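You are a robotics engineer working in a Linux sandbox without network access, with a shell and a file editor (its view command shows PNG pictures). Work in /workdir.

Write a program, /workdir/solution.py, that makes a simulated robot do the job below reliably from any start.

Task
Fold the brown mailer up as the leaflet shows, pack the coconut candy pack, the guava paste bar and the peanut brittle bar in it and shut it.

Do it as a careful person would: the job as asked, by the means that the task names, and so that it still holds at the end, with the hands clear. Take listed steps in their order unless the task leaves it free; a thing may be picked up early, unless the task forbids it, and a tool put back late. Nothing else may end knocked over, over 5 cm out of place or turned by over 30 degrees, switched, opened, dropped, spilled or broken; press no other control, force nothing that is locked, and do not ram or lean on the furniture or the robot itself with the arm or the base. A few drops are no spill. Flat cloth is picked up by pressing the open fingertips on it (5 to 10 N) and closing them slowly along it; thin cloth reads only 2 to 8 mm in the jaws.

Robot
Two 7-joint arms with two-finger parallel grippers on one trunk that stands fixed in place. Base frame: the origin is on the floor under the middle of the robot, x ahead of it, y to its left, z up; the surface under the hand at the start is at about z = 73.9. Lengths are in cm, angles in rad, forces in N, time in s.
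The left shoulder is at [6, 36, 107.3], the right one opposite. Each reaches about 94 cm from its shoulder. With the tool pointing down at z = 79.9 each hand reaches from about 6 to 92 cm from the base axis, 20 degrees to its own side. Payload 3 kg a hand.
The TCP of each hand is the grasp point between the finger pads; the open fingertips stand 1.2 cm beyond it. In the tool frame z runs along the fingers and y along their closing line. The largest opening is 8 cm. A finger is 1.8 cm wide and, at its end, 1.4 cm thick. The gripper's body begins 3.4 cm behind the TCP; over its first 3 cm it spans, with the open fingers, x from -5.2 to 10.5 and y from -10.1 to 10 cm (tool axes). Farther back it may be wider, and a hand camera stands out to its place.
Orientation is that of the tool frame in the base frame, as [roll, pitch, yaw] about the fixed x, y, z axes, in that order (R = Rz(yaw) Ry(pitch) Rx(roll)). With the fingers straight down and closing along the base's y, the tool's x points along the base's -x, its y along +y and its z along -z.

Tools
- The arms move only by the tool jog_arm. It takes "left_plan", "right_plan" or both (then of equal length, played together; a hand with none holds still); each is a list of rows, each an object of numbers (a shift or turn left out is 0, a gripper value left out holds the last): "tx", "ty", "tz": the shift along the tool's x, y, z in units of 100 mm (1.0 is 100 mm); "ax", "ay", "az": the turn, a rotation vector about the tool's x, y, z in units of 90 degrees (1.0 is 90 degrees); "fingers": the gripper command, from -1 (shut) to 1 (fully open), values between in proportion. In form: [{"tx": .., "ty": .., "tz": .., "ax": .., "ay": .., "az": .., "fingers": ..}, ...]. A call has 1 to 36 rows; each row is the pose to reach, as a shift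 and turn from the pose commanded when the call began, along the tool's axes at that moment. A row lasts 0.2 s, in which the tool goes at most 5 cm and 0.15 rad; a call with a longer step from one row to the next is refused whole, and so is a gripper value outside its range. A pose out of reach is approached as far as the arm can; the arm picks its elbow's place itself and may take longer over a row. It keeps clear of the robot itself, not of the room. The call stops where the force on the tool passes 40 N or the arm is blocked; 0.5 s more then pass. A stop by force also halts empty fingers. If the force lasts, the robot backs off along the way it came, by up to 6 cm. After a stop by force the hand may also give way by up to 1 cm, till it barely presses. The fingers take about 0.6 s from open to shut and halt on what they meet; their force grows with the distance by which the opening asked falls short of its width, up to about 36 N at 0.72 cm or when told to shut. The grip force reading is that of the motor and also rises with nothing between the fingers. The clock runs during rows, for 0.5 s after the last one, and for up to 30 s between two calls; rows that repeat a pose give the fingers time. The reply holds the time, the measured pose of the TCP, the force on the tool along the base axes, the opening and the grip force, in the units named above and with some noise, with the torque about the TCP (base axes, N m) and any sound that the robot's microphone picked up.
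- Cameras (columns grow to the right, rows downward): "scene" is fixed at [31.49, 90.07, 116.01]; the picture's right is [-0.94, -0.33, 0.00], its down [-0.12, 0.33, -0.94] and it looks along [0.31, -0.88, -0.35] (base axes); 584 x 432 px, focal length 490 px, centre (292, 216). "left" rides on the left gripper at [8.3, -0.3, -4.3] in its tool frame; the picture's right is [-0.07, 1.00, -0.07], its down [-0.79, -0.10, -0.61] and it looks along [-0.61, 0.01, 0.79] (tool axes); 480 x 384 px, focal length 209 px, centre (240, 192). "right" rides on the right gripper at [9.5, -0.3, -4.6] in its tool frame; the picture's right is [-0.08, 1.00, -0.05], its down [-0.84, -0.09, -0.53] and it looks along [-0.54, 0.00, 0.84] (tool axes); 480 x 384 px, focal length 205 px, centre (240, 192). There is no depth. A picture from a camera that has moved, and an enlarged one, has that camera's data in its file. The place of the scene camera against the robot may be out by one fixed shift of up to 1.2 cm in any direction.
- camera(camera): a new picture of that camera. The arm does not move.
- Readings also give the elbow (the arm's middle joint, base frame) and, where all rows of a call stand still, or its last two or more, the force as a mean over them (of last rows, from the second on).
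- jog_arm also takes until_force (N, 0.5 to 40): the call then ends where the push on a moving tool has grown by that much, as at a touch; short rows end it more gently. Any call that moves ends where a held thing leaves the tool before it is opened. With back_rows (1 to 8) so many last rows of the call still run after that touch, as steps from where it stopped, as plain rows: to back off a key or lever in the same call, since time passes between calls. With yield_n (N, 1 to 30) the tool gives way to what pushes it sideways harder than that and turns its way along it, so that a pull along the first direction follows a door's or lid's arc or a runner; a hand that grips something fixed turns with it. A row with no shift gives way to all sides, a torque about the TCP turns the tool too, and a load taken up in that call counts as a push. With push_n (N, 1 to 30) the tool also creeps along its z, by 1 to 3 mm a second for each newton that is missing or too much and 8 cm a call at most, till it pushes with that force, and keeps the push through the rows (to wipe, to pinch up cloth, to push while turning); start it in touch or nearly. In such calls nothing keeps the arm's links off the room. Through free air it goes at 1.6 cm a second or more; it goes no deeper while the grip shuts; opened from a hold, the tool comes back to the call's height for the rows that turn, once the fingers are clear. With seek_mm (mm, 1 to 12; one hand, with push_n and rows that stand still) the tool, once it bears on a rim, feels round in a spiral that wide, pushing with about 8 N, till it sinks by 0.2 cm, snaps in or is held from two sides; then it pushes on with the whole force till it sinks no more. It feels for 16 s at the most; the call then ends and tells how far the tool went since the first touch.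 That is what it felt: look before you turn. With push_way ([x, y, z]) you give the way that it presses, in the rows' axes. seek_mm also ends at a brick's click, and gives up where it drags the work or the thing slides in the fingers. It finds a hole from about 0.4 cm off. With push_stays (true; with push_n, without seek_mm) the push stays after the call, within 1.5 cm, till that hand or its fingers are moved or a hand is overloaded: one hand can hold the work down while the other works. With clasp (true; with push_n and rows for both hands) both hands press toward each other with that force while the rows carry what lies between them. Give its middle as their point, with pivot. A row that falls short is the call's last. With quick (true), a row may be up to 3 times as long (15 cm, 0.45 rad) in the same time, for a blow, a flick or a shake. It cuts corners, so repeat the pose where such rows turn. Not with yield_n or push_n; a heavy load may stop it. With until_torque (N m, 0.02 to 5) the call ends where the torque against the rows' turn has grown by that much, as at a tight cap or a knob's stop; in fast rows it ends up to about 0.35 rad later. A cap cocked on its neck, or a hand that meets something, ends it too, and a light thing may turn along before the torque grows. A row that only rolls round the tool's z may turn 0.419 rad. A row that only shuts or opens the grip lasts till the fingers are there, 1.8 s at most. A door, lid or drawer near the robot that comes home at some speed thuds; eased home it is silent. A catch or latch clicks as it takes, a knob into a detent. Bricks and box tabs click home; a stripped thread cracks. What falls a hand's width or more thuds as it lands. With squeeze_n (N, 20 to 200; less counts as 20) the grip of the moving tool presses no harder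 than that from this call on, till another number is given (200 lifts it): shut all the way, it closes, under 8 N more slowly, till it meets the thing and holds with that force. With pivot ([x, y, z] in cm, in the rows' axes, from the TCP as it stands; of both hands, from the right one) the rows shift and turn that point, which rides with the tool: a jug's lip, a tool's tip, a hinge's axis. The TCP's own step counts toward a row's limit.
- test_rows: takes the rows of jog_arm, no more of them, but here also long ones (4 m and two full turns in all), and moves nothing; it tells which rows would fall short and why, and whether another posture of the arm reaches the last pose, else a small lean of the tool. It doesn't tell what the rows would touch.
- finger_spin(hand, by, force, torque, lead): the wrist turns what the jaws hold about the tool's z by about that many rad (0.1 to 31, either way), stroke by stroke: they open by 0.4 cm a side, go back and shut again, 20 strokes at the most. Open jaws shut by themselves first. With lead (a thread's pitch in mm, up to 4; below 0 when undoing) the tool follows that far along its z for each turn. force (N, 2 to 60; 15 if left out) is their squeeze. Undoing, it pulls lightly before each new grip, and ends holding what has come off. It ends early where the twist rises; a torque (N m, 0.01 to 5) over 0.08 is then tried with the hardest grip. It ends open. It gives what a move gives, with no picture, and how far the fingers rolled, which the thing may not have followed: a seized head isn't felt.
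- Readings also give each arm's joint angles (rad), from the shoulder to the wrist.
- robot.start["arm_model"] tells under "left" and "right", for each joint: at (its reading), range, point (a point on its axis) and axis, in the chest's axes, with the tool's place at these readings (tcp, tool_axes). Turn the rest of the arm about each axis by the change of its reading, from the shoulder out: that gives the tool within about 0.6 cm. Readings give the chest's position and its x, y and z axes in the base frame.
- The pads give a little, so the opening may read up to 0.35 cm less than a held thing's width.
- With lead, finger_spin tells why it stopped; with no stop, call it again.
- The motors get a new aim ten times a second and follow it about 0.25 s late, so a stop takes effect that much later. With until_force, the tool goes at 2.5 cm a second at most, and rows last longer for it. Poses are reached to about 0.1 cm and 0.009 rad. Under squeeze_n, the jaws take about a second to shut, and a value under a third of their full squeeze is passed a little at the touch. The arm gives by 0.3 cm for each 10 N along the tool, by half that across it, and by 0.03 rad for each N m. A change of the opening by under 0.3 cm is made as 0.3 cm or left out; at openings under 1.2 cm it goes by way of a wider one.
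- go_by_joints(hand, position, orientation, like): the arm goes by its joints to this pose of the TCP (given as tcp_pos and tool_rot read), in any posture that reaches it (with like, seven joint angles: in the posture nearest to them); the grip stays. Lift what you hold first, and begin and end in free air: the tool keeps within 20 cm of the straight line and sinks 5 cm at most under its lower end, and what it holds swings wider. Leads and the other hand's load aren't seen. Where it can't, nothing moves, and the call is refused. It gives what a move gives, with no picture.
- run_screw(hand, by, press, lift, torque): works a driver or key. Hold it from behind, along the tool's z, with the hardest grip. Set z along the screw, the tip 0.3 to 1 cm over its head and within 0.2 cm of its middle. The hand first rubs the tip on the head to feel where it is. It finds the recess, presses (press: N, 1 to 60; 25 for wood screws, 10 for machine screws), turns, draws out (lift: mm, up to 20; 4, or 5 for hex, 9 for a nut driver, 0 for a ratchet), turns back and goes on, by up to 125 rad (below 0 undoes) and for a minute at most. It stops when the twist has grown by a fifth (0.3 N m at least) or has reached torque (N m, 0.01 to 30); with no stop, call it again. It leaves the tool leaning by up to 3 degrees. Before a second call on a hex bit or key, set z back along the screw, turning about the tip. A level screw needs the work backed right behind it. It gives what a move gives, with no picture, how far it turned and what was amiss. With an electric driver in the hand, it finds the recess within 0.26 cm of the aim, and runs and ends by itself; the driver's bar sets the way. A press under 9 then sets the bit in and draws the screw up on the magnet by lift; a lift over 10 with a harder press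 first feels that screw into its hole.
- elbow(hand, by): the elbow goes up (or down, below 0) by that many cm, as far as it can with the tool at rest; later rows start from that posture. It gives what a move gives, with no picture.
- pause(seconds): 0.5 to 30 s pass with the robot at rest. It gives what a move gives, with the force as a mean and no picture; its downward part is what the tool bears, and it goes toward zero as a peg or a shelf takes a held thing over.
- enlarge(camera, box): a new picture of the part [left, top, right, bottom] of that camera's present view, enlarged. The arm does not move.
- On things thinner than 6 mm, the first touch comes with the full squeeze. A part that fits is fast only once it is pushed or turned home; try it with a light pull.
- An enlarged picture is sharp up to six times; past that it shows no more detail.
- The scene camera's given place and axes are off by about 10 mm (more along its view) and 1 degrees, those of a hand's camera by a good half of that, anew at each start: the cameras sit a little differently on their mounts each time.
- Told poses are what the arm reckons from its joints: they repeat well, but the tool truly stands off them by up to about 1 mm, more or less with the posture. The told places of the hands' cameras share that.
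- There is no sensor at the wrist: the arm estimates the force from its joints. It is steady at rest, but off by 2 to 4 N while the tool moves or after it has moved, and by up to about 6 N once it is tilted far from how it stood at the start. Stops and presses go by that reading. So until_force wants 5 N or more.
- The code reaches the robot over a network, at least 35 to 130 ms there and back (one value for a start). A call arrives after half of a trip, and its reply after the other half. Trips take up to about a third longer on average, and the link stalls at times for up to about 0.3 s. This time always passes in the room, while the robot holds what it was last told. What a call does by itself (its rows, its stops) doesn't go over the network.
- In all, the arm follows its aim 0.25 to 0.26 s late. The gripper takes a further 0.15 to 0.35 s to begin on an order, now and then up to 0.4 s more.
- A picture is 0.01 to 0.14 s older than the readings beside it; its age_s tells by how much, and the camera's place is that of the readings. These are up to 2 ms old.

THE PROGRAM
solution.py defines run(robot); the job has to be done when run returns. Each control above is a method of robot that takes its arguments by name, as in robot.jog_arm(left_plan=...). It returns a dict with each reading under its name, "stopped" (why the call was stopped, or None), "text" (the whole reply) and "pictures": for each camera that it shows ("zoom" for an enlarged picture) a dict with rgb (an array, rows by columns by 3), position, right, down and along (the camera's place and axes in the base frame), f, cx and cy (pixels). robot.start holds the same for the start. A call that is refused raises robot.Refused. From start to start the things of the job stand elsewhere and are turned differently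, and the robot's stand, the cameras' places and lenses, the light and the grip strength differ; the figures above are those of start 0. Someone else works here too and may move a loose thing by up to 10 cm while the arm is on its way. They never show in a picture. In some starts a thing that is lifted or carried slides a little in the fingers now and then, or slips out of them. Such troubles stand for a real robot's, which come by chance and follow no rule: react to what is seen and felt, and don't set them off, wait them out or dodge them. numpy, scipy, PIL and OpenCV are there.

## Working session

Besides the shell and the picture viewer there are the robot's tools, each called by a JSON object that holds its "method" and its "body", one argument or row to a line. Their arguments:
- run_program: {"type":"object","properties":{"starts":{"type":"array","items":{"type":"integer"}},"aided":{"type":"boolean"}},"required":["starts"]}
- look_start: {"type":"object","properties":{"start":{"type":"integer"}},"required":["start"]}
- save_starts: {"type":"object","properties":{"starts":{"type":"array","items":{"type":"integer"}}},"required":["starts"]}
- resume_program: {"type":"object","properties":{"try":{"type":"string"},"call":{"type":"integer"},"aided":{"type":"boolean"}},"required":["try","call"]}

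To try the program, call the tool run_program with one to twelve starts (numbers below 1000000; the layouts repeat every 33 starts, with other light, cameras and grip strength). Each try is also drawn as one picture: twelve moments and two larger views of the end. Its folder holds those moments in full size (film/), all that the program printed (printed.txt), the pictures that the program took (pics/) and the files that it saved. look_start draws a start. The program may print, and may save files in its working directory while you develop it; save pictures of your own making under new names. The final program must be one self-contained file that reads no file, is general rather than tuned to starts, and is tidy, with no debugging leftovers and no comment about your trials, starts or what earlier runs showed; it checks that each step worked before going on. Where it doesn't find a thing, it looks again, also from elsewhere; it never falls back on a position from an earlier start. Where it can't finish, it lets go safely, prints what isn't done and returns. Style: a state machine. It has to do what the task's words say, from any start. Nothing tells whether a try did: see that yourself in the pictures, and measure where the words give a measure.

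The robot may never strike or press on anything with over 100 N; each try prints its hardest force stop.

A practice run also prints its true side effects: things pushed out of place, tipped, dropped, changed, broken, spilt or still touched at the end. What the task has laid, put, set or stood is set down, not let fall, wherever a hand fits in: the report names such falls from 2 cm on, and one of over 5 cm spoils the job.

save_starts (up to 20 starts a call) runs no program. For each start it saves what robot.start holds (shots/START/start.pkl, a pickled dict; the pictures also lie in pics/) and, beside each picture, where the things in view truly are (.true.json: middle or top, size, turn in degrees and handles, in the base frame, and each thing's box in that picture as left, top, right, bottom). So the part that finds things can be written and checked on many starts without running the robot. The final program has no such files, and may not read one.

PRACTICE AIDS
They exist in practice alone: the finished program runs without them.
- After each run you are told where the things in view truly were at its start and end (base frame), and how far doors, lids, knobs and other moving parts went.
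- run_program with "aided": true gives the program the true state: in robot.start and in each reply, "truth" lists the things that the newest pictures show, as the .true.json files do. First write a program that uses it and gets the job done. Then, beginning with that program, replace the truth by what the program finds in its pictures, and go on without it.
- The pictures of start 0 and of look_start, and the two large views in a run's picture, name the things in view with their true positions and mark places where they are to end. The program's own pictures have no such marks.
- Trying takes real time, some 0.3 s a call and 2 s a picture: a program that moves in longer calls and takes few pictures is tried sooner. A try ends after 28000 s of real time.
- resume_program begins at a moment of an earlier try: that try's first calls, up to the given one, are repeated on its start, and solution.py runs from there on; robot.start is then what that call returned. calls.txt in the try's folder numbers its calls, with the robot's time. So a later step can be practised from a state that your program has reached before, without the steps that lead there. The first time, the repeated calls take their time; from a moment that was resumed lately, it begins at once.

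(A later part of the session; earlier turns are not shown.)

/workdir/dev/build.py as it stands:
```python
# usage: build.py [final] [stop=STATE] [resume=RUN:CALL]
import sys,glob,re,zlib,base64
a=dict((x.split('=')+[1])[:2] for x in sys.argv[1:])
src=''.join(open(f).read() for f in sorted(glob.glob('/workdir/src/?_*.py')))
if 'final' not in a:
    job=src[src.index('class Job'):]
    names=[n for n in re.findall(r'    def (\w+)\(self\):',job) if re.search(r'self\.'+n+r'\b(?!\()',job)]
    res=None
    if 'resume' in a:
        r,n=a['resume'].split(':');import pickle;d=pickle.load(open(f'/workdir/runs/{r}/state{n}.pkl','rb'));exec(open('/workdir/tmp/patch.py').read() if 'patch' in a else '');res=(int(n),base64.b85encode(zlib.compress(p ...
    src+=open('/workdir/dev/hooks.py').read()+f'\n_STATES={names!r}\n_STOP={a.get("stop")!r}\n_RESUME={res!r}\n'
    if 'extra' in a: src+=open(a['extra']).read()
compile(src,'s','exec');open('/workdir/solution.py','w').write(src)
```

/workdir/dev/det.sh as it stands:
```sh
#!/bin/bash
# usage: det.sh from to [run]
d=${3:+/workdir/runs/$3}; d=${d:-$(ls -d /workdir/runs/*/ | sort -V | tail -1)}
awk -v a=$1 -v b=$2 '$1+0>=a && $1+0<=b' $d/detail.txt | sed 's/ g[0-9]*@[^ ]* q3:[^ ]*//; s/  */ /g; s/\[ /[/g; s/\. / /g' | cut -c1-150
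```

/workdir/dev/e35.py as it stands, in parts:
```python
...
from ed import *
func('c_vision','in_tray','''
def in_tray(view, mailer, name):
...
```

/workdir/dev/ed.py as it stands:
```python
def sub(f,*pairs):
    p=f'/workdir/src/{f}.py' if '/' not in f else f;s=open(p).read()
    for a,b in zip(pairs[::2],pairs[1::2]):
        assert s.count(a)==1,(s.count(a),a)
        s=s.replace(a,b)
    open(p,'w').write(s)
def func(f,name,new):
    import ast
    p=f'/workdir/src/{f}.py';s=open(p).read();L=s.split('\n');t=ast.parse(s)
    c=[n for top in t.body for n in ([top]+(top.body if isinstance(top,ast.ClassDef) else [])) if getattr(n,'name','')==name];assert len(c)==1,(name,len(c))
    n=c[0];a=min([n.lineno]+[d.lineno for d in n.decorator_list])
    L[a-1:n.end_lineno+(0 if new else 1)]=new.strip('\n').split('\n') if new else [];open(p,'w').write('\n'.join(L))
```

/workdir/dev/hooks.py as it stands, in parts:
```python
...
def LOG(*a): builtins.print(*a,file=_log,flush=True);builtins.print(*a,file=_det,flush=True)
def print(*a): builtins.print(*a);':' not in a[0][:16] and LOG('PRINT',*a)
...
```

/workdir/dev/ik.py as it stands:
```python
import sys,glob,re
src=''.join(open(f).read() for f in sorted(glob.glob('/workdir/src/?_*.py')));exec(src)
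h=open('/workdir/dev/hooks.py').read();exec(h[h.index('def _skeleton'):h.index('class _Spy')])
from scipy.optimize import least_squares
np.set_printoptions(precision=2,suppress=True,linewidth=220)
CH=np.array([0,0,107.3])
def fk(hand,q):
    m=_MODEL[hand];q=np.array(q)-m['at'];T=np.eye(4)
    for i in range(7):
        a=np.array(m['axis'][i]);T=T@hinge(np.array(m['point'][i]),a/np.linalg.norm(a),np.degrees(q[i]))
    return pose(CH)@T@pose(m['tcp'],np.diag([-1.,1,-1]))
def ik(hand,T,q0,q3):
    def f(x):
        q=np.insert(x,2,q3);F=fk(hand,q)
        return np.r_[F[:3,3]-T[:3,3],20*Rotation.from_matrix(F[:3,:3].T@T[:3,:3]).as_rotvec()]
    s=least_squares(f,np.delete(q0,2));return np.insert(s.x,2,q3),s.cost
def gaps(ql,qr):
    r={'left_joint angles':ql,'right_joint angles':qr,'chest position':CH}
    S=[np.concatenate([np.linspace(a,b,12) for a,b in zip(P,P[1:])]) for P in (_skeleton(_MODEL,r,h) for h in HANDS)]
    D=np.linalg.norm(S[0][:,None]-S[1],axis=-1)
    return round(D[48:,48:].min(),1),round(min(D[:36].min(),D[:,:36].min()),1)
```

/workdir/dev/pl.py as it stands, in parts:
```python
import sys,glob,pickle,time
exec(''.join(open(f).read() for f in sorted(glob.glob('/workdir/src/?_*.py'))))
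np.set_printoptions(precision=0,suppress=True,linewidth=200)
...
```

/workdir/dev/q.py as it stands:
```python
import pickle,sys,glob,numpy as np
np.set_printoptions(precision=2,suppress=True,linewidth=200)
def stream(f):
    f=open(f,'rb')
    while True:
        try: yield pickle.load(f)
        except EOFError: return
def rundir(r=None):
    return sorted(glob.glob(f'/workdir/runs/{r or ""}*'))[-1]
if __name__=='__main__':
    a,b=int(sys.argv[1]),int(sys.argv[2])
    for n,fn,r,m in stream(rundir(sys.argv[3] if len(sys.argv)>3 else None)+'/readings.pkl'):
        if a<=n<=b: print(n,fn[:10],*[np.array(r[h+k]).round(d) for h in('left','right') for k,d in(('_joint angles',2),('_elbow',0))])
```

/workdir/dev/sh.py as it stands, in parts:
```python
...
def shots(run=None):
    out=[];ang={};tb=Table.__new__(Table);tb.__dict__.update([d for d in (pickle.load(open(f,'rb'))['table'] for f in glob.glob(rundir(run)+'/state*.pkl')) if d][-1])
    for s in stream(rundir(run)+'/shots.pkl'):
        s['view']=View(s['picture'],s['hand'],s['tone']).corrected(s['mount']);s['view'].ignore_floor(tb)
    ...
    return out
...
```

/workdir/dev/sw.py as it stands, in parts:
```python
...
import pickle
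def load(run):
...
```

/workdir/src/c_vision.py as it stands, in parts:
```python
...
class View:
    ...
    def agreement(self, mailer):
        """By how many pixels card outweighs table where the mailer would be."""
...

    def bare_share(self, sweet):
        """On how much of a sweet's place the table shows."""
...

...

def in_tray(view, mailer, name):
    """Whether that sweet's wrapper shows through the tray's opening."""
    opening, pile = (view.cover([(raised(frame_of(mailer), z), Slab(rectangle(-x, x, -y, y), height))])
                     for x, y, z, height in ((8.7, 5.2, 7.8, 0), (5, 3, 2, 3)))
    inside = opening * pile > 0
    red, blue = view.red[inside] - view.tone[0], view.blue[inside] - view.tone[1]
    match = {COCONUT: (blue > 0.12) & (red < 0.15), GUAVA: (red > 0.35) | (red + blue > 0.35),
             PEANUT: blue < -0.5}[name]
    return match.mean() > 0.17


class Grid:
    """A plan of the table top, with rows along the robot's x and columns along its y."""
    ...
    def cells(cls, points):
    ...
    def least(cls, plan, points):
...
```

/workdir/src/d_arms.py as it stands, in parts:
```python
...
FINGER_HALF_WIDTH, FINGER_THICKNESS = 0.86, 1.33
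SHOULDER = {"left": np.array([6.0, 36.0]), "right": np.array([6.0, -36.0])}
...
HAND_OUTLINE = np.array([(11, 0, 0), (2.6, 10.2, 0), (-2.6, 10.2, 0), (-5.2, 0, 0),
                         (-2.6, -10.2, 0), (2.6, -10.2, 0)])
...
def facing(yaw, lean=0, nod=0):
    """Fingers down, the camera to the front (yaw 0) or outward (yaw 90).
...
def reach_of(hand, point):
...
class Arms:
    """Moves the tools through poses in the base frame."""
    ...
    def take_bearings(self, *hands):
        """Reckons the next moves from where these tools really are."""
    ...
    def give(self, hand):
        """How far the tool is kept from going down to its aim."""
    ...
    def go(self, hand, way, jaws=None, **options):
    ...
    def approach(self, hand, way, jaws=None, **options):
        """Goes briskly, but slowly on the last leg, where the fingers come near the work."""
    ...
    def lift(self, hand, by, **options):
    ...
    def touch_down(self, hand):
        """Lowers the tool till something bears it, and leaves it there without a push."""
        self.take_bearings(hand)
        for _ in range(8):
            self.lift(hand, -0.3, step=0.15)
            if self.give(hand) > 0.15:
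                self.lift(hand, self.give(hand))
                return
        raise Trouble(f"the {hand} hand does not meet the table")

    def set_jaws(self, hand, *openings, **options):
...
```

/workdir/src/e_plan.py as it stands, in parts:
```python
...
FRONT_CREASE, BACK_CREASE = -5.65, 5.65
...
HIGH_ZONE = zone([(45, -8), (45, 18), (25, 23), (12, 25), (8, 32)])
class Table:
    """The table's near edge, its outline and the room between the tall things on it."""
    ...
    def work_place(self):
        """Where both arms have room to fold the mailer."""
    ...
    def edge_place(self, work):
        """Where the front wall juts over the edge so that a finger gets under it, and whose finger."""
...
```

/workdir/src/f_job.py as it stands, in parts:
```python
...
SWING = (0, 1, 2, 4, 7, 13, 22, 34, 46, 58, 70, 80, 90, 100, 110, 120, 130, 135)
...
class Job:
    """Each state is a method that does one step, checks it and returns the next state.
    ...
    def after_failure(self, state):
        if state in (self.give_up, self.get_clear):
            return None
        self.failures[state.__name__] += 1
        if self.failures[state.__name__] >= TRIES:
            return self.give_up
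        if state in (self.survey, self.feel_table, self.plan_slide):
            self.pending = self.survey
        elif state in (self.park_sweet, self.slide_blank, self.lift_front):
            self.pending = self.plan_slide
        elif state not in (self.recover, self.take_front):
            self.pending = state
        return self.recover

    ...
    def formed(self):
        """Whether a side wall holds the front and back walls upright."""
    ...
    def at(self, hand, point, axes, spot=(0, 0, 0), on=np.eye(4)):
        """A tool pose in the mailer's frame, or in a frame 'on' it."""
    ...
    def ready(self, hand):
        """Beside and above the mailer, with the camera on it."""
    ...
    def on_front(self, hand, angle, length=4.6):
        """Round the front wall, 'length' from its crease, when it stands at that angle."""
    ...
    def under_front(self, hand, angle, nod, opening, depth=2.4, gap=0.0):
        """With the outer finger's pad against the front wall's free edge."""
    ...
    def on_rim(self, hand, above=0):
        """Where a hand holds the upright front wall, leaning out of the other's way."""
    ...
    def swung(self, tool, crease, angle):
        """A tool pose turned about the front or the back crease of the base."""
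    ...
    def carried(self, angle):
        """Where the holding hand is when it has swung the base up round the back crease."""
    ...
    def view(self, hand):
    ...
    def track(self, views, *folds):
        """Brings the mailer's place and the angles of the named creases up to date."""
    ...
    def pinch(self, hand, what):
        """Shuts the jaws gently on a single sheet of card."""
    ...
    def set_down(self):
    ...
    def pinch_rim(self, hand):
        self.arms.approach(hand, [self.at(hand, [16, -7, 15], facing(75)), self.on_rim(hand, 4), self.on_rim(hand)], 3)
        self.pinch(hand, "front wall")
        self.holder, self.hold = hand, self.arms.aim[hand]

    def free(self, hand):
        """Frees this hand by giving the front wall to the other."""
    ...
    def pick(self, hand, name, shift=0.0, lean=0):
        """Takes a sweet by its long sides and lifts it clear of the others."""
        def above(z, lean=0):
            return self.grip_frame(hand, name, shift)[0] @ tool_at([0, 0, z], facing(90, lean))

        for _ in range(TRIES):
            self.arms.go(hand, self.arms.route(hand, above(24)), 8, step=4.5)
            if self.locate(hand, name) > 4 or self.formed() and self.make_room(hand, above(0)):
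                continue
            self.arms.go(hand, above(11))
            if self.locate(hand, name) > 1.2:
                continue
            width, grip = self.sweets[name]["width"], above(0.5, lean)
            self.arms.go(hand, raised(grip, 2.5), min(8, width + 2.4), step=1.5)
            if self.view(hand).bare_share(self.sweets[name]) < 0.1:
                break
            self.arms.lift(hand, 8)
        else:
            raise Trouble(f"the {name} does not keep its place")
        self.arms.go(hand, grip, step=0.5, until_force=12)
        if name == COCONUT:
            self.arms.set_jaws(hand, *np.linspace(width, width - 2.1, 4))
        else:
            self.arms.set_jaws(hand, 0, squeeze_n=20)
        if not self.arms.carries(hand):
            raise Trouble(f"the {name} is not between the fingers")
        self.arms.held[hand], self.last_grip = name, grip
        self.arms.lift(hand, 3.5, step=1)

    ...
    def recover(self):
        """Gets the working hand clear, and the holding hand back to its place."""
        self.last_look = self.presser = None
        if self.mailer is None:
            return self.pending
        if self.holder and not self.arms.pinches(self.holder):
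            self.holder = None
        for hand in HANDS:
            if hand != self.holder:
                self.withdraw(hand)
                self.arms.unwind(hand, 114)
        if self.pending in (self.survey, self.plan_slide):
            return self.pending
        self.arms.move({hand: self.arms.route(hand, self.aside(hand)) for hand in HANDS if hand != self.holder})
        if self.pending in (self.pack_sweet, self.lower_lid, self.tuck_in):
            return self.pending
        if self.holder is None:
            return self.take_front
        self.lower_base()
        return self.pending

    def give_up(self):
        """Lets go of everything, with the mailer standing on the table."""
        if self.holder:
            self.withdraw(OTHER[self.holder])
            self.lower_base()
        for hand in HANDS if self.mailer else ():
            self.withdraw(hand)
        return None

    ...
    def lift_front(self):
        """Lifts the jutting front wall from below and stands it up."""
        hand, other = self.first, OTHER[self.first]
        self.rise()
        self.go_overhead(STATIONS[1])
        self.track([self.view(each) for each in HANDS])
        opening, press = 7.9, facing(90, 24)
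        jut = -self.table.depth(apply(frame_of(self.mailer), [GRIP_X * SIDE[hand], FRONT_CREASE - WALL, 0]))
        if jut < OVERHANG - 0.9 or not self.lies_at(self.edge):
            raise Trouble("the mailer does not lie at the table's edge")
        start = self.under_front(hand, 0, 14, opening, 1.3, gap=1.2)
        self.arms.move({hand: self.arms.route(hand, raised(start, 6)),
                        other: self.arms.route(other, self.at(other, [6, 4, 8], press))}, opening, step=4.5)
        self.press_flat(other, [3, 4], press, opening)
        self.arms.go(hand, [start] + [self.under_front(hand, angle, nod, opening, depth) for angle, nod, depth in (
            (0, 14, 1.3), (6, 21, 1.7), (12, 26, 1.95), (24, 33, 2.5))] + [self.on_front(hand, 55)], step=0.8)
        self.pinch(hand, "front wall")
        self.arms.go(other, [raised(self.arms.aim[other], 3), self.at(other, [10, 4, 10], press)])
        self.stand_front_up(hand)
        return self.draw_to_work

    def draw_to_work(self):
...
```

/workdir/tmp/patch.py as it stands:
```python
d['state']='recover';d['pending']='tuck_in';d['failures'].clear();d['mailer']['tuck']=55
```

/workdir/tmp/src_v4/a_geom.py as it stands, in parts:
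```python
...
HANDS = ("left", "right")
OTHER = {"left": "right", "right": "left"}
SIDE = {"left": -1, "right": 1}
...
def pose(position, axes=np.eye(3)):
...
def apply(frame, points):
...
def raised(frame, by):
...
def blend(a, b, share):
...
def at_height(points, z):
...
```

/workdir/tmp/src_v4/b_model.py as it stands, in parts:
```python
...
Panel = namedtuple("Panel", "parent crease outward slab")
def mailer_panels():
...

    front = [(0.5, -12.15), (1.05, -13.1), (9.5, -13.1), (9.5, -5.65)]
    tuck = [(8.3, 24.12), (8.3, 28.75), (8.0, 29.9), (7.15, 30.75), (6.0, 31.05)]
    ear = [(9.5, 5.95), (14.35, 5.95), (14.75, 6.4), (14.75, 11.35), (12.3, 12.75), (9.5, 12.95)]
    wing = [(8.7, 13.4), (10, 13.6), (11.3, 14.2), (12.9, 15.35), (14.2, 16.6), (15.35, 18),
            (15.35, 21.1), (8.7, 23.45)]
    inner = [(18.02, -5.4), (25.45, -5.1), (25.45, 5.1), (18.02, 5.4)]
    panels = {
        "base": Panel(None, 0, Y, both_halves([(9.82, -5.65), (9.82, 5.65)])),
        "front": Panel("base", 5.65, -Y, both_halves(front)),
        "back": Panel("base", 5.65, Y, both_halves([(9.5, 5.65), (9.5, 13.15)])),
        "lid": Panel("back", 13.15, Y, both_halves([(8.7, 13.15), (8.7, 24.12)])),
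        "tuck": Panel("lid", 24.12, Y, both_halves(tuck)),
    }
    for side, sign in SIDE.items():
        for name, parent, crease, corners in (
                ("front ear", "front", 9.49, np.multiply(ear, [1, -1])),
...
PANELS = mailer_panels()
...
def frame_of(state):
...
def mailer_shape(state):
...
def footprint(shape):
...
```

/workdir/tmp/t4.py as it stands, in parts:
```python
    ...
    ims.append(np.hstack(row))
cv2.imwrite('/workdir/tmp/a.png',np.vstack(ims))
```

```bash
cd /workdir && cat > tmp/x1.py <<'EOF'

def _fb(self):
    hand, other = self.holder, OTHER[self.holder]
    axes, corner = facing(180, 12, -15), (FINGER_HALF_WIDTH, FINGER_THICKNESS, 0)
    self.arms.go(other, [self.at(other, [12, 14, 7], facing(135))]
                     + [self.at(other, [8, 20, z], axes, corner) for z in (4, 1.2, -0.4)], 0,
                     step=[3, 3, 0.7, 0.25])
    for angle in SWING[4:]:
        with contextlib.suppress(Trouble):
            self.arms.go(hand, self.carried(angle))
        LOG(angle,self.arms.reading[hand+'_grip_force'])
_fb.__name__='fold_back'
Job.fold_back=_fb
EOF
python3 dev/build.py resume=112_start75:88 extra=tmp/x1.py; bash dev/det.sh 78 88 112_start75 | sed 's/coc=.*\]t[0-9]* //'
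```

```text
78 press_flat lF[2 -1 -1] R[2.3 4 0.6]F[1 -6 15]w7.98 [0.05 -0.10 -0.1 -0.1]
79 lift_front L[-7.4 -8.4 4 ]F[1 -3 -4]w8.02 rF[1 1 13] FW=17 [0.12 0.56 -0.1 -2.3]
80 pinch L[-7.4 -8.5 4.1]F[0 -5 -2]w1.37 rF[1 2 11] FW=41 [0.12 0.91 -0.1 -4.5]
81 pinch L[-7.3 -8.3 4.3]F[1 0 2]w0.46 rF[1 1 12] FW=47 [0.11 0.84 -0.1 -4.4]
82 lift_front lF[-1 0 6] R[10.1 3.9 10.1]F[2 -1 1]w7.98 LOW=2 [-0.07 1.17 0.2 -2.3 t2]
83 stand_front_up L[-7.2 -5.4 5.9]F[1 0 10]w0.46 rF[3 -1 1] FW=78 [-0.46 1.57 -0.1 -1.0]
84 draw_to L[-8.3 -5.4 5.9]F[5 1 12]w0.3 R[9.6 2.4 10 ]F[0 0 1]w7.98 FW=84 LOW=0 [-1.16 0.38 -0.1 -4.7]
85 set_down L[-7.1 -5.3 5.9]F[2 1 20]w0.3 rF[0 0 1] [-0.50 1.01 -0.1 0.0]
86 set_down L[-7.1 -5.3 5.9]F[3 2 12]w0.3 rF[0 0 1] [-0.50 1.01 -0.1 0.0]
87 look lF[3 1 15] R[18 -3 21.]F[0 -1 1]w7.98 LBE=1 [-0.50 0.94 -0.1 -0.2]
```

{"method": "resume_program", "body": {
  "try": "112_start75",
  "call": 88,
  "aided": true
}}

```text
start 75: the program ran to its end; ended at 163 s after 15 calls; force stops 0; side effects: sweets box front is still touched; sweets box lid is still touched; picture: runs/113_start75/film.png
truly, at the start (base frame, cm): brown mailer middle [47.3, 15.2, 73.6], turned -77.0 degrees; coconut candy pack middle [71.6, -2.4, 74.3]; brown mailer inside top [47.7, 15.3, 73.8], turned -77.0 degrees; guava paste bar middle [57.0, 50.7, 74.3], turned -60.0 degrees; peanut brittle bar middle [53.6, -30.6, 74.3], turned 18.0 degrees; brown mailer left inner wall middle [42.3, 36.4, 73.6], turned to 0.0 degrees (shut 90.0, open 0.0); brown mailer left wall top middle [43.2, 32.5, 73.6], turned to 0.0 degrees (shut 90.0, open 0.0); brown mailer left back ear middle [53.5, 29.1, 73.6], turned to 0.0 degrees (shut 90.0, open 0.0); brown mailer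 left outer wall middle [44.1, 28.5, 73.6], turned to -0.0 degrees (shut 90.0, open 0.0); brown mailer right inner wall middle [52.3, -5.9, 73.6], turned to 0.0 degrees (shut 90.0, open 0.0); brown mailer left lid wing middle [62.7, 30.7, 73.6], turned to 0.0 degrees (shut 90.0, open 0.0); brown mailer right wall top middle [51.4, -2.0, 73.6], turned to 0.0 degrees (shut 90.0, open 0.0); brown mailer left front ear middle [35.5, 24.8, 73.6], turned to -0.0 degrees (shut 90.0, open 0.0); brown mailer right outer wall middle [50.4, 2.0, 73.6], turned to -0.0 degrees (shut 90.0, open 0.0); brown mailer right back ear middle [59.1, 5.7, 73.6], turned to 0.0 degrees (shut 90.0, open 0.0); brown mailer back wall middle [56.4, 17.4, 73.6], turned to -0.0 degrees (shut 90.0, open 0.0)
truly, at the end (base frame, cm): brown mailer middle [57.9, -1.4, 77.7], turned -91.0 degrees; coconut candy pack middle [76.5, -22.9, 74.3]; brown mailer inside top [57.7, -1.4, 77.3], turned -91.0 degrees; guava paste bar middle [57.0, 50.7, 74.3], turned -60.0 degrees; peanut brittle bar middle [53.4, -39.0, 74.3], turned 8.0 degrees; brown mailer right lid wing middle [66.7, -13.0, 73.7], turned to 0.7 degrees (shut 90.0, open 0.0); brown mailer left front ear middle [61.7, 10.6, 85.3], turned to 0.0 degrees (shut 90.0, open 0.0); brown mailer lid middle [66.9, -1.5, 73.6], turned to 0.3 degrees (shut 90.0, open 0.0); brown mailer front wall middle [61.5, -1.4, 85.4], turned to -50.1 degrees (shut 90.0, open 0.0); brown mailer tuck flap middle [75.7, -1.6, 73.6], turned to 0.0 degrees (shut 90.0, open 0.0); brown mailer right back ear middle [57.4, -13.4, 73.7], turned to -0.1 degrees (shut 90.0, open 0.0); brown mailer right outer wall middle [57.7, -15.0, 77.7], turned to -0.7 degrees (shut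 90.0, open 0.0); brown mailer back wall middle [57.6, -1.4, 73.7], turned to 134.7 degrees (shut 90.0, open 0.0); brown mailer right front ear middle [61.4, -13.4, 85.3], turned to 0.0 degrees (shut 90.0, open 0.0); brown mailer left outer wall middle [58.0, 12.2, 77.7], turned to -0.9 degrees (shut 90.0, open 0.0); brown mailer right wall top middle [57.6, -19.1, 77.7], turned to 0.0 degrees (shut 90.0, open 0.0)
truly, parts that move: brown mailer left inner wall turns from 90 (shut) to 0 (open) degrees: 0 at the start, 0 to 0 on the way, 0 at the end; brown mailer left wall top turns from 90 (shut) to 0 (open) degrees: 0 at the start, 0 to 0 on the way, 0 at the end; brown mailer left back ear turns from 90 (shut) to 0 (open) degrees: 0 at the start, 0 to 1.3 on the way, 1.3 at the end; brown mailer left outer wall turns from 90 (shut) to 0 (open) degrees: -0 at the start, -0.9 to 1.5 on the way, -0.9 at the end; brown mailer right inner wall turns from 90 (shut) to 0 (open) degrees: 0 at the start, 0 to 0 on the way, 0 at the end; brown mailer left lid wing turns from 90 (shut) to 0 (open) degrees: 0 at the start, 0 to 1.2 on the way, 1.2 at the end; brown mailer right wall top turns from 90 (shut) to 0 (open) degrees: 0 at the start, 0 to 0 on the way, 0 at the end; brown mailer left front ear turns from 90 (shut) to 0 (open) degrees: -0 at the start, -0 to -0 on the way, 0 at the end
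Not done: back wall, left ears, right ears, left wall, right wall, coconut candy pack, guava paste bar, peanut brittle bar, left wing, right wing, lid.
```

```bash
cd /workdir && bash dev/brief.sh 1 | tr '\n' ' '; bash dev/det.sh 88 130 | sed 's/coc=.*\]t[0-9]* //'
```

```text
== /workdir/runs/113_start75/ fold_back#88  7 30.7 13 31.0 22 31.4 34 31.3 46 31.5 58 31.1 70 31.0 80 31.6 90 30.7 100 31.1 110 30.7 120 30.8 130 31.3 135 30.7 work [ 47  -2 -90] [ 47.31  -2.77 -86.  ] left  END#103 t163 real31 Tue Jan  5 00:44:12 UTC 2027 89 _fb lF[1 1 13] R[6.8 19.3 0.5]F[4 -4 12]w0.0 [0.12 -0.21 -0.1 -0.
90 _fb L[-6.6 -6.5 6.8]F[4 4 -2]w0.3 rF[3 -5 12] BW=3 FW=81 [0.06 -0.18 0.4 0.1 t4]
91 _fb L[-6.7 -6.3 7.9]F[4 4 -1]w0.3 rF[2 -5 12] FW=78 lid=4 [0.06 -0.08 1.2 0.1 t8]
92 _fb L[-6.7 -5.8 9.5]F[3 2 -1]w0.27 rF[2 -5 12] BW=6 FW=74 lid=8 [-0.03 0.03 2.2 -0.3 t13]
93 _fb L[-6.7 -4.8 11.6]F[-1 -3 -2]w0.27 rF[2 -4 11] BW=9 FW=69 lid=12 [-0.06 0.43 3.5 -0.5 t21]
94 _fb L[-6.8 -3.4 13.3]F[-1 -7 1]w0.27 rF[2 0 9] BW=13 FW=65 lid=15 [-0.14 1.11 4.6 -0.9 t28]
95 _fb L[-6.8 -1.5 14.8]F[-3 -8 2]w0.34 rF[3 3 9] BW=28 FW=58 lid=12 [-0.20 1.87 5.2 -1.3 t40]
96 _fb L[-6.8 0.7 15.9]F[-2 -6 2]w0.3 rF[3 3 9] BW=54 FW=38 lid=3 [-0.14 2.99 5.1 -1.3 t57]
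97 _fb L[-6.8 2.7 16.4]F[-4 -6 3]w0.3 rF[4 3 8] BW=68 FW=28 lid=0 [-0.12 3.93 5.2 -1.2 t68]
98 _fb L[-6.7 4.7 16.9]F[-2 -7 11]w0.38 rF[4 3 9] BW=77 FW=22 [-0.11 4.78 5.5 -1.2 t77]
90 30.7
99 _fb L[-6.7 6.8 17.1]F[-3 -5 16]w0.46 rF[3 4 8] BW=87 FW=14 [-0.06 5.75 5.6 -1.1 t87]
100 31.1
100 _fb L[-6.7 9 16.9]F[-3 1 21]w0.27 rF[4 3 8] BW=104 FW=-14 [-0.02 7.44 5.4 -1.0 t105]
110 30.7
101 _fb L[-6.6 10.9 15.9]F[2 3 18]w0.27 rF[3 3 8] BW=117 FW=-31 [-0.01 8.62 5.0 -1.2 t117]
120 30.8
102 _fb L[-6.6 12.6 14.6]F[1 6 14]w0.27 rF[3 1 8] BW=130 FW=-45 [-0.01 9.44 4.3 -0.6 t130]
130 31.3
103 _fb L[-6.6 13.2 13.9]F[2 7 14]w0.3 rF[2 1 8] BW=135 FW=-50 [-0.01 9.82 4.0 -0.7 t135]
```

```bash
cd /workdir && bash dev/det.sh 274 281 112_start82 | cut -c1-90; python3 dev/q.py 273 280 112_start82 | cut -c1-14,74-; python3 dev/q.py 304 322 112_start82 | cut -c1-14,74- | awk 'NR<5 || NR>14'; bash dev/det.sh 305 322 112_start82 | cut -c1-80 | awk 'NR<4 || NR>13';  python3 dev/q.py 218 225 112_start79 | cut -c1-14,74-; bash dev/det.sh 218 225 112_start79 | cut -c1-130; python3 dev/sw.py 112_start82 | head -20
```

```text
275 look lF[-2 1 2] R[18 -2.9 21 ]F[1 0 0]w8.0 [0.16 -0.01 -0.0 -0.1]
277 pinch_rim lF[-1 0 2] R[14.8 -6.8 14.1]F[1 1 0]w3.04 [-0.00 0.12 -0.0 0.2]
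278 pinch_rim lF[-1 1 2] R[14.7 -6.8 14.1]F[0 0 1]w3.04 [-0.00 0.12 -0.0 0.2]
279 pinch_rim lF[0 1 3] R[6.7 -5.7 5 ]F[-1 0 1]w3.04 [0.01 0.14 -0.0 0.1]
280 pinch lF[-1 1 3] R[6.7 -5.7 5 ]F[-1 0 1]w1.34 [0.01 0.14 -0.0 0.1]
281 pinch lF[0 1 3] R[6.7 -5.7 5 ]F[-1 0 1]w0.28 [0.01 -0.03 -0.0 -0.0]
273 look [ 0.1.32  1.04  2.31  2.94 -0.76  1.19 -0.38] [ -6. -58. 128.]
275 look [ 0.1.03  0.76  2.32  2.91 -0.68  0.93 -0.13] [  4. -55. 134.]
277 pinch_rim ] [-1.84  0.64  2.07  3.03 -0.92  0.64 -0.22] [  9. -53. 135.]
278 pinch_rim ] [-1.84  0.64  2.07  3.03 -0.93  0.63 -0.22] [  9. -53. 135.]
279 pinch_rim ] [-0.4   0.39  0.83  2.96 -0.23 -0.24 -0.96] [ 24. -37. 134.]
280 pinch [ 0.0.4   0.39  0.83  2.96 -0.23 -0.24 -0.96] [ 24. -37. 134.]
304 pinch [ 0.0.4   0.39  0.83  2.96 -0.24 -0.24 -0.96] [ 24. -37. 134.]
305 let_go [ 0-0.4   0.39  0.83  2.96 -0.24 -0.24 -0.96] [ 24. -37. 134.]
306 free [ 0.3.84  0.15 -1.48  2.59 -2.84 -0.56  1.95] [ 12. -28. 138.]
307 look [ 0.3.86  0.15 -1.5   2.58 -2.85 -0.57  1.96] [ 12. -28. 138.]
318 recover [ [ 2.14  0.15 -1.78  2.6  -2.86 -0.57  1.98] [ 11. -29. 139.]
319 recover [ [ 2.18  0.15 -1.83  2.6  -2.85 -0.57  1.96] [ 11. -29. 139.]
320 recover [ [ 0.23 -0.62 -0.05  2.48 -0.03  1.28  0.2 ] [ -5. -39. 138.]
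321 recover [ [ 0.35 -0.81 -0.32  2.98 -0.28  0.96 -0.75] [ -9. -44. 135.]
322 lower_base.] [ 0.35 -0.8  -0.32  2.98 -0.28  0.96 -0.75] [ -9. -44. 135.]
305 let_go lF[-2 0 4] R[6.9 -5.6 5 ]F[-2 1 1]w2.98 gua=[37.3,-6.5,76.1]t2 pea=[3
306 free lF[0 1 3] R[18 -7 15.]F[-1 0 0]w2.98 coc=[37.2,-6.6,74.4]t LLW=97 [0.01
307 look lF[1 0 2] R[18 -6.8 15.2]F[0 0 1]w8.0 [0.01 -0.13 -0.0 -0.3]
318 recover lF[0 0 2] R[18 -6.9 16.1]F[-1 0 1]w8.0 [0.01 -0.11 -0.0 -0.3]
319 recover lF[-1 0 2] R[18 -6.9 16.2]F[0 0 1]w8.0 [0.03 -0.11 -0.0 -0.1]
320 recover lF[0 2 1] rF[0 1 0] [-0.00 -0.14 -0.0 -0.3]
321 recover lF[-1 1 5] R[27.9 -3 24 ]F[-1 0 2]w8.0 [-0.00 -0.11 -0.0 -0.2]
322 lower_base L[-6.8 -5.8 5.1]F[0 2 4]w0.28 rF[-1 0 2] [-0.00 -0.14 -0.0 -0.3]
219 pick [-0.3.72  1.24  2.04  2.77 -1.02  1.42  0.24] [-17. -54. 121.]
221 pick [-0.3.69  1.13  1.8   2.84 -1.22  1.22  0.29] [-16. -55. 122.]
222 pick [-0.3.74  0.72  1.8   2.87 -1.08  0.82  0.2 ] [ -9. -51. 132.]
223 pick [-0.3.7   0.5   1.76  2.89 -1.    0.6   0.13] [ -3. -49. 136.]
225 pick [-0.3.97  0.28  0.08  2.96 -0.45 -0.27 -0.3 ] [ 16. -49. 135.]
219 pick lF[-1 0 -1] R[42.3 -13.4 24 ]F[0 -2 2]w7.98 [-0.15 0.02 -0.0 0.2]
221 pick lF[-2 0 -1] R[42.1 -13.3 16.3]F[0 0 2]w7.98 [-0.15 0.02 -0.0 0.2]
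222 pick lF[-2 1 -1] R[42 -13.2 13.2]F[-2 -2 0]w7.98 [-0.15 0.04 -0.0 0.2]
223 pick lF[-2 0 0] R[42.1 -13.2 11 ]F[1 -1 1]w7.98 [-0.15 0.04 -0.0 0.2]
225 pick lF[-2 0 0] R[42.1 -12.5 3 ]F[0 -2 0]w7.98 [-0.15 -0.01 -0.0 -0.1]
112_start82 1rise(-0,1) 29pick(10,2) 33pick(19,2) 42rise(25,2) 44rise(-1,2) 48slide_bla(1,-3) 56rise(9,3) 57go_overhe(1,1) 61press_fla(-2,-8 g18) 65lift_fron(-1,-1) 70look(-5,11) 72fold_back(-5,-13) 76fold_back(-2,11) 78look(-5,20) 80crease_ba(-5,7) 81press_fla(-5,-11) 84crease_ba(2,-11) 98take_fron(-2,13) 105pinch_rim(-5,-6 g16) 109free(-11,-6) 112fold_fron(5,-6 g20) 113fold_fron(8,-6 g17) 115fold_fron(2,-6 g21) 116fold_back(-28,-6) 123fold_back(-9,-6) 124look(-16,-6) 129recover(-1,-6) 134pinch_rim(-11,-6 g22) 138free(-11,20) 141fold_fron(-11,8) 142fold_fron(-11,2) 144fold_fron(-11,-6) 145fold_back(-11,-28) 152fold_back(-11,-13) 153look(-11,-21) 156raise_wal(-6,-22) 158raise_wal(-12,-23) 159raise_wal(-11,-11) 175look(-12,-25) 177pinch_rim(-12,-10) 181free(10,-10) 184raise_wal(-13,-10) 185raise_wal(-13,-19) 187raise_wal(-12,-10) 188raise_wal(-2,-10) 216stand_bac(-0,22) 220pick(-4,10) 231lay_in(-4,19) 235look(-4,24) 240pick(-4,-1) 242pick(-4,-9) 250lay_in(-4,4) 253lay_in(-4,-10) 254look(-4,-17) 256pack_swee(-4,-24) 273look(7,-24) 275look(7,-17) 279pinch_rim(7,-10) 285fold_wing(-4,-10) 299fold_wing(5,-10) 302pinch_rim(-8,-10) 306free(-8,5) 320recover(-8,-1) 321recover(-8,-9) 323look(-8,-3) 326fold_wing(-8,9) 329fold_wing(-8,-0 g24) 340fold_wing(-8,10) 344stand_bac(11,12) 347steady(11,-1) 355lower_lid(-7,-1) 358lower_lid(1,-1) 359look(9,-1) 361tuck_in(-7,-1) 367tuck_in(-2,-1) 376look(4,1)
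```

```bash
cd /workdir && cat > dev/wp.py <<'EOF'
import sys,glob,pickle
exec(''.join(open(f).read() for f in sorted(glob.glob('/workdir/src/?_*.py'))))
P3=lambda p:[round(float(p[k])) for k in('x','y','yaw')];ims=[]
for run in sys.argv[1:]:
    d=[d for d in (pickle.load(open(f,'rb')) for f in sorted(glob.glob(f'/workdir/runs/{run}/state*.pkl'),key=lambda f:int(f.split('state')[-1][:-4]))) if d['work']][0]
    T=Table.__new__(Table);T.__dict__.update({k:v.astype('f') if isinstance(v,np.ndarray) else v for k,v in d['table'].items()})
    w=T.work_place();h,e=T.edge_place(w)
    print(run,P3(d['work']),'->',P3(w),h,P3(e),'room %.1f'%Grid.least(T.room,apply(frame_of(w),at_height(HIGH_ZONE.rim,0))),[round(float(reach_of(h,apply(frame_of(w),[15*s,-8,0])))) for h,s in SIDE.items()])
    im=np.zeros(T.room.shape+(3,),np.uint8);im[T.inside>0]=(40,120,40);im[T.room<0]=(90,90,90)
    dr=lambda ps,c:cv2.polylines(im,[np.round(Grid.cells(p[:,:2])).astype(np.int32) for p in ps],True,c)
    dr(footprint(mailer_shape(w)),(255,255,255));dr([apply(frame_of(w),at_height(HIGH_ZONE.corners,0))],(255,0,0))
    for s in SHOULDER.values(): cv2.circle(im,tuple(Grid.cells(s).astype(int)),60,(0,0,255))
    ims.append(im[:170][::-1,::-1])
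ims+=[ims[0]*0]*(-len(ims)%3);cv2.imwrite('tmp/a.png',np.vstack([np.hstack(ims[i:i+3]) for i in range(0,len(ims),3)]))
EOF
python3 dev/wp.py 112_start82 112_start79 108_start86 098_start5 108_start95 077_start6
```

```text
112_start82 [38, -6, -90] -> [38, -6, -90] left [37, -7, -86] room 2.2 [36, 28]
112_start79 [41, -14, -86] -> [41, -14, -86] left [40, -15, -86] room 1.9 [44, 29]
108_start86 [40, -18, -82] -> [40, -18, -82] left [37, -18, -82] room 2.1 [47, 28]
098_start5 [40, -18, -82] -> [40, -18, -82] left [38, -18, -82] room 2.3 [47, 28]
108_start95 [44, -2, -90] -> [44, -2, -90] left [35, -3, -90] room 4.7 [38, 36]Traceback (most recent call last):
  File "/workdir/dev/wp.py", line 5, in <module>
    d=[d for d in (pickle.load(open(f,'rb')) for f in sorted(glob.glob(f'/workdir/runs/{run}/state*.pkl'),key=lambda f:int(f.split('state')[-1][:-4]))) if d['work']][0]
      ~~~~~~~~~~~~~~~~~~~~~~~~~~~~~~~~~~~~~~~~~~~~~~~~~~~~~~~~~~~~~~~~~~~~~~~~~~~~~~~~~~~~~~~~~~~~~~~~~~~~~~~~~~~~~~~~~~~~~~~~~~~~~~~~~~~~~~~~~~~~~~~~~~~~~~~~~~~~~~~^^^
IndexError: list index out of range
```

View /workdir/tmp/a.png

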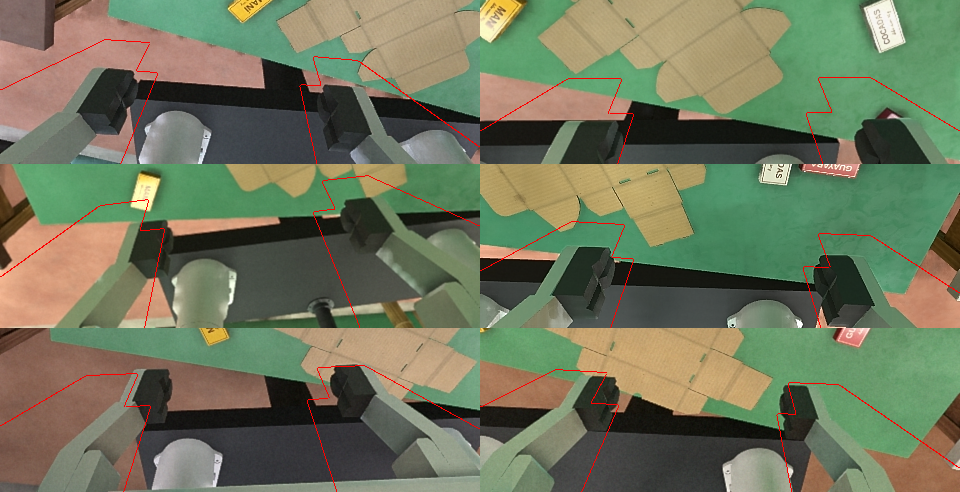

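```bash
cd /workdir && python3 dev/wp.py 112_start82 112_start79 108_start86 098_start5 108_start95 107_start59 >/dev/null; python3 - <<'EOF'
import sys;sys.path.insert(0,'dev')
from q import stream
for r in '112_start82 112_start79 108_start86 098_start5'.split():
    for s in stream(f'/workdir/runs/{r}/shots.pkl'):
        if 'leaflet' in s['truth']: print(r,{k:v for k,v in s['truth']['leaflet'].items() if k in('centre','size','yaw')});break
EOF
```

```text
112_start82 {'centre': [70.0, 43.7, 86.5], 'size': [42.0, 19.3, 26.5], 'yaw': -86.0}
108_start86 {'centre': [81.9, 15.6, 86.4], 'size': [42.0, 19.3, 26.5], 'yaw': -103.0}
```

View /workdir/tmp/a.png

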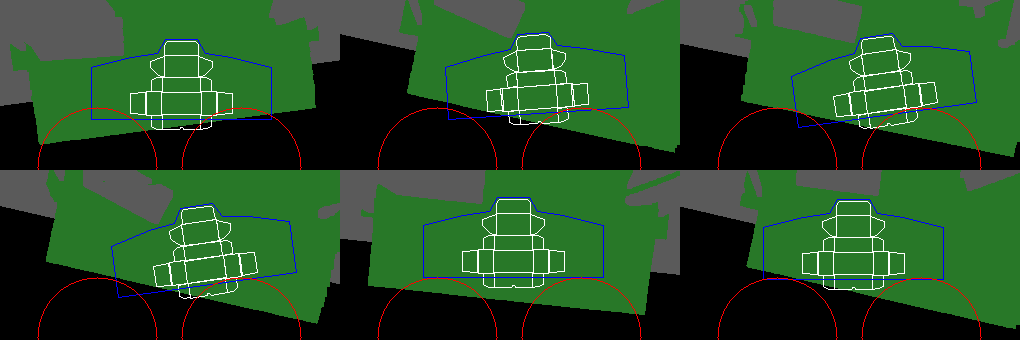

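```bash
cd /workdir && cat > dev/swept.py <<'EOF'
import sys,glob,pickle
exec(''.join(open(f).read() for f in sorted(glob.glob('/workdir/src/?_*.py'))))
rec=[]
class A(Arms):
    def __init__(s): s.aim={h:pose([20*SIDE[h],-3,21],facing(60)) for h in HANDS};s.held={};s.clicks=0;s.reading={}
    def move(s,ways,*a,**k):
        f=sys._getframe(1)
        while isinstance(f.f_locals.get('self'),Arms): f=f.f_back
        for h,w in ways.items():
            for t in w:
                rec.extend((f.f_code.co_name,blend(s.aim[h],t,x)) for x in (.25,.5,.75,1));s.aim[h]=t
    wait=touch_down=lambda s,*a:None
    opening=lambda s,h:1;pinches=lambda s,h:True
J=Job.__new__(Job);J.arms=A();J.mailer=dict(x=0,y=0,z=0,yaw=0,**{n:0 for n in PANELS});J.failures=Counter();J.done=set();J.presser=None;J.pending=None
J.look=lambda h,*a:J.arms.go(h,J.ready(h));J.expect=lambda *a:None
for h in HANDS:J.arms.aim[h]=J.ready(h)
J.pinch_rim('left')
for s in 'fold_back crease_back take_front fold_ears fold_wall tip_lid_back fold_wing lower_lid tuck_in'.split(): getattr(J,s)()
ring=lambda r,z:[(r*np.cos(a),r*np.sin(a),z) for a in np.arange(0,6.28,.5)]
M=np.array([*(HAND_OUTLINE-3.4*Z),*(HAND_OUTLINE-10*Z),*ring(5,-12),*ring(6,-20),*ring(6,-29),(0,0,1.2)])
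P=np.concatenate([apply(t,M) for n,t in rec]);N=np.repeat([n for n,t in rec],len(M));P[:,0]=abs(P[:,0])
for lo in range(0,56,6):
    k=np.flatnonzero((P[:,0]>=lo)&(P[:,0]<lo+6))
    if len(k):
        i=k[P[k,1].argmax()];j=k[(P[k,1]-.5*P[k,2]).argmax()];print(lo,N[i],P[i].round(),'| lean:',N[j],P[j].round(),round(P[j,1]-.5*P[j,2]))
EOF
python3 dev/swept.py
```

```text
0 crease_back [ 2. 35. 31.] | lean: crease_back [ 2. 34. 24.] 22
6 lower_lid [ 6. 33. 48.] | lean: fold_back [ 8. 31.  2.] 30
12 fold_back [13. 33. 31.] | lean: fold_back [12. 30.  8.] 26
18 fold_back [18. 29. 34.] | lean: fold_back_ear [21. 24.  6.] 21
24 fold_back [24. 26. 17.] | lean: fold_back_ear [24. 24.  8.] 20
30 fold_wing [35. 29. 23.] | lean: fold_back_ear [30. 24. 10.] 19
36 fold_wing [40. 29. 23.] | lean: fold_wing [41. 29. 20.] 19
42 fold_wing [43. 27. 18.] | lean: fold_wing [43. 27. 18.] 18
48 fold_back_ear [49. 18. 15.] | lean: fold_back_ear [48. 17. 11.] 12
```

```bash
cd /workdir && cat > tmp/e.py <<'EOF'
import sys;sys.path.insert(0,'dev')
from ed import *
sub('f_job','bare_share(self.sweets[name]) < 0.1:','bare_share(self.sweets[name]) < 0.2:',
'''        self.arms.go(hand, [start] + [self.under_front(hand, angle, nod, opening, depth) for angle, nod, depth in (
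            (0, 14, 1.3), (6, 21, 1.7), (12, 26, 1.95), (24, 33, 2.5))] + [self.on_front(hand, 55)], step=0.8)
        self.pinch(hand, "front wall")
''','''        self.arms.go(hand, [start] + [self.under_front(hand, angle, nod, opening, depth) for angle, nod, depth in (
            (0, 14, 1.3), (6, 21, 1.7), (12, 26, 1.95), (24, 33, 2.5))], step=0.8)
        for angle, opening, depth in ((33, 6, 2.9), (41, 4.2, 3.2), (48, 2.6, 3.4)):
            self.arms.go(hand, self.under_front(hand, angle, 35, opening, depth), opening, step=0.2)
        self.arms.go(hand, self.on_front(hand, 55, 4.1))
        self.pinch(hand, "front wall")
''')
sub('d_arms','''        self.take_bearings(hand)
        for _ in range(8):
''','''        if self.give(hand) > 0.15:
            self.lift(hand, self.give(hand) + 0.3)
        self.take_bearings(hand)
        for _ in range(10):
''')
sub('b_model','"base": Panel(None, 0, Y,','"base": Panel(None, -5.65, -Y,')
sub('c_vision','''def in_tray(''','''def sprung_back(views, mailer):
    """How the mailer rests, on its base or on its lid, after it got loose with the back wall half creased."""
    states = [{**mailer, "base": base, "back": back, "front": front}
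              for back in range(0, 76, 4) for base in {0, back} for front in range(-12, 61, 6)]
    return max(states, key=lambda state: sum(view.agreement(state) for view in views))


def in_tray(''')
sub('f_job','''        if self.holder is None:
            return self.take_front
''','''        if self.holder is None:
            return self.catch_front if self.pending == self.fold_back else self.take_front
''','elif state not in (self.recover, self.take_front):','elif state not in (self.recover, self.catch_front, self.take_front):',
'''    def give_up(self):''','''    def catch_front(self):
        """Takes the front wall in the air if the mailer has come to rest on its lid, and sets the base down."""
        hand = self.first
        self.arms.move({each: [self.at(each, [27, 0, 24], facing(85))] for each in HANDS}, 8)
        views = [self.view(each) for each in HANDS]
        self.mailer = sprung_back(views, self.mailer)
        self.track(views)
        tipped, front = self.mailer.pop("base"), self.mailer["front"]
        if tipped < 12:
            return self.take_front

        def on_wall(share, length):
            tool = self.on_front(hand, front + share * (90 - front), length)
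            return self.swung(tool, BACK_CREASE, (share - 1) * tipped)

        self.arms.approach(hand, [raised(on_wall(0, 10), 4), on_wall(0, 10), on_wall(0, 4.3)], 6)
        self.pinch(hand, "front wall")
        self.arms.go(hand, [on_wall(share, 5) for share in np.linspace(0, 1, 7)], step=1.2)
        self.holder, self.mailer["front"] = hand, 90
        self.set_down()
        self.free(hand)
        return self.pending

    def give_up(self):''',
'''        self.arms.approach(hand, [self.at(hand, [16, -7, 15], facing(75)), self.on_rim(hand, 4), self.on_rim(hand)], 3)
''','''        self.arms.approach(hand, [self.at(hand, [16, -7, 15], facing(75)), self.on_rim(hand, 4), self.on_rim(hand)],
                           3 if self.formed() else 4.2)
''')
EOF
python3 tmp/e.py; cat > tmp/x1.py <<'EOF'

_SLIPS=[135]
_go=Arms.go
def _go2(self,hand,way,*a,**k):
    if sys._getframe(1).f_code.co_name=='fold_back' and len(way)==len(SWING)-4 and _SLIPS:
        ang=_SLIPS.pop(0);_go(self,hand,way[:SWING.index(ang)-3]);self.wait(2);self.held.pop(hand);self.set_jaws(hand,.8);self.lift(hand,9,step=1);self.set_jaws(hand,0);return
    return _go(self,hand,way,*a,**k)
Arms.go=_go2
EOF
python3 dev/build.py resume=112_start75:72 extra=tmp/x1.py stop=fold_ears
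```

```text
(no output)
```

{"method": "resume_program", "body": {
  "try": "112_start75",
  "call": 72,
  "aided": true
}}

```text
start 75: the program ran to its end; ended at 310 s after 93 calls; force stops 0; side effects: sweets box front is still touched; picture: runs/114_start75/film.png
truly, at the start (base frame, cm): brown mailer middle [47.3, 15.2, 73.6], turned -77.0 degrees; coconut candy pack middle [71.6, -2.4, 74.3]; brown mailer inside top [47.7, 15.3, 73.8], turned -77.0 degrees; guava paste bar middle [57.0, 50.7, 74.3], turned -60.0 degrees; peanut brittle bar middle [53.6, -30.6, 74.3], turned 18.0 degrees; brown mailer left inner wall middle [42.3, 36.4, 73.6], turned to 0.0 degrees (shut 90.0, open 0.0); brown mailer left wall top middle [43.2, 32.5, 73.6], turned to 0.0 degrees (shut 90.0, open 0.0); brown mailer left back ear middle [53.5, 29.1, 73.6], turned to 0.0 degrees (shut 90.0, open 0.0); brown mailer left outer wall middle [44.1, 28.5, 73.6], turned to -0.0 degrees (shut 90.0, open 0.0); brown mailer right inner wall middle [52.3, -5.9, 73.6], turned to 0.0 degrees (shut 90.0, open 0.0); brown mailer left lid wing middle [62.7, 30.7, 73.6], turned to 0.0 degrees (shut 90.0, open 0.0); brown mailer right wall top middle [51.4, -2.0, 73.6], turned to 0.0 degrees (shut 90.0, open 0.0); brown mailer left front ear middle [35.5, 24.8, 73.6], turned to -0.0 degrees (shut 90.0, open 0.0); brown mailer right outer wall middle [50.4, 2.0, 73.6], turned to -0.0 degrees (shut 90.0, open 0.0); brown mailer right back ear middle [59.1, 5.7, 73.6], turned to 0.0 degrees (shut 90.0, open 0.0); brown mailer back wall middle [56.4, 17.4, 73.6], turned to -0.0 degrees (shut 90.0, open 0.0)
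truly, at the end (base frame, cm): brown mailer middle [49.9, 0.9, 73.7], turned -102.0 degrees; coconut candy pack middle [76.5, -22.9, 74.3]; brown mailer inside top [50.3, 0.8, 73.8], turned -102.0 degrees; guava paste bar middle [57.0, 50.7, 74.3], turned -60.0 degrees; peanut brittle bar middle [53.4, -39.0, 74.3], turned 8.0 degrees; brown mailer left front ear middle [46.8, 13.8, 77.3], turned to 0.0 degrees (shut 90.0, open 0.0); brown mailer front wall middle [44.3, 2.1, 77.4], turned to 88.8 degrees (shut 90.0, open 0.0); brown mailer left outer wall middle [52.7, 14.2, 73.7], turned to 0.0 degrees (shut 90.0, open 0.0); brown mailer left wall top middle [53.5, 18.2, 73.7], turned to -0.1 degrees (shut 90.0, open 0.0); brown mailer left lid wing middle [57.3, 11.1, 86.5], turned to 0.8 degrees (shut 90.0, open 0.0); brown mailer back wall middle [55.3, -0.3, 77.4], turned to 91.6 degrees (shut 90.0, open 0.0); brown mailer left back ear middle [59.2, 10.7, 77.3], turned to -37.2 degrees (shut 90.0, open 0.0); brown mailer right front ear middle [41.8, -9.7, 77.3], turned to 0.0 degrees (shut 90.0, open 0.0); brown mailer right lid wing middle [52.6, -11.4, 86.6], turned to 0.6 degrees (shut 90.0, open 0.0); brown mailer lid middle [55.0, -0.2, 86.6], turned to 1.4 degrees (shut 90.0, open 0.0); brown mailer left inner wall middle [54.3, 22.1, 73.6], turned to 0.1 degrees (shut 90.0, open 0.0)
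truly, parts that move: brown mailer left inner wall turns from 90 (shut) to 0 (open) degrees: 0 at the start, 0 to 0.4 on the way, 0.1 at the end; brown mailer left wall top turns from 90 (shut) to 0 (open) degrees: 0 at the start, -0.1 to 0.1 on the way, -0.1 at the end; brown mailer left back ear turns from 90 (shut) to 0 (open) degrees: 0 at the start, -71.7 to 1 on the way, -37.2 at the end; brown mailer left outer wall turns from 90 (shut) to 0 (open) degrees: -0 at the start, -0.5 to 1 on the way, 0 at the end; brown mailer right inner wall turns from 90 (shut) to 0 (open) degrees: 0 at the start, 0 to 0 on the way, 0 at the end; brown mailer left lid wing turns from 90 (shut) to 0 (open) degrees: 0 at the start, 0 to 0.8 on the way, 0.8 at the end; brown mailer right wall top turns from 90 (shut) to 0 (open) degrees: 0 at the start, 0 to 0 on the way, 0 at the end; brown mailer left front ear turns from 90 (shut) to 0 (open) degrees: -0 at the start, -0 to -0 on the way, 0 at the end
fold_back: the front wall has slipped out of the fingers
catch_front: the left hand has missed the front wall
Not done: left ears, right ears, left wall, right wall, coconut candy pack, guava paste bar, peanut brittle bar, left wing, right wing, lid.
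```

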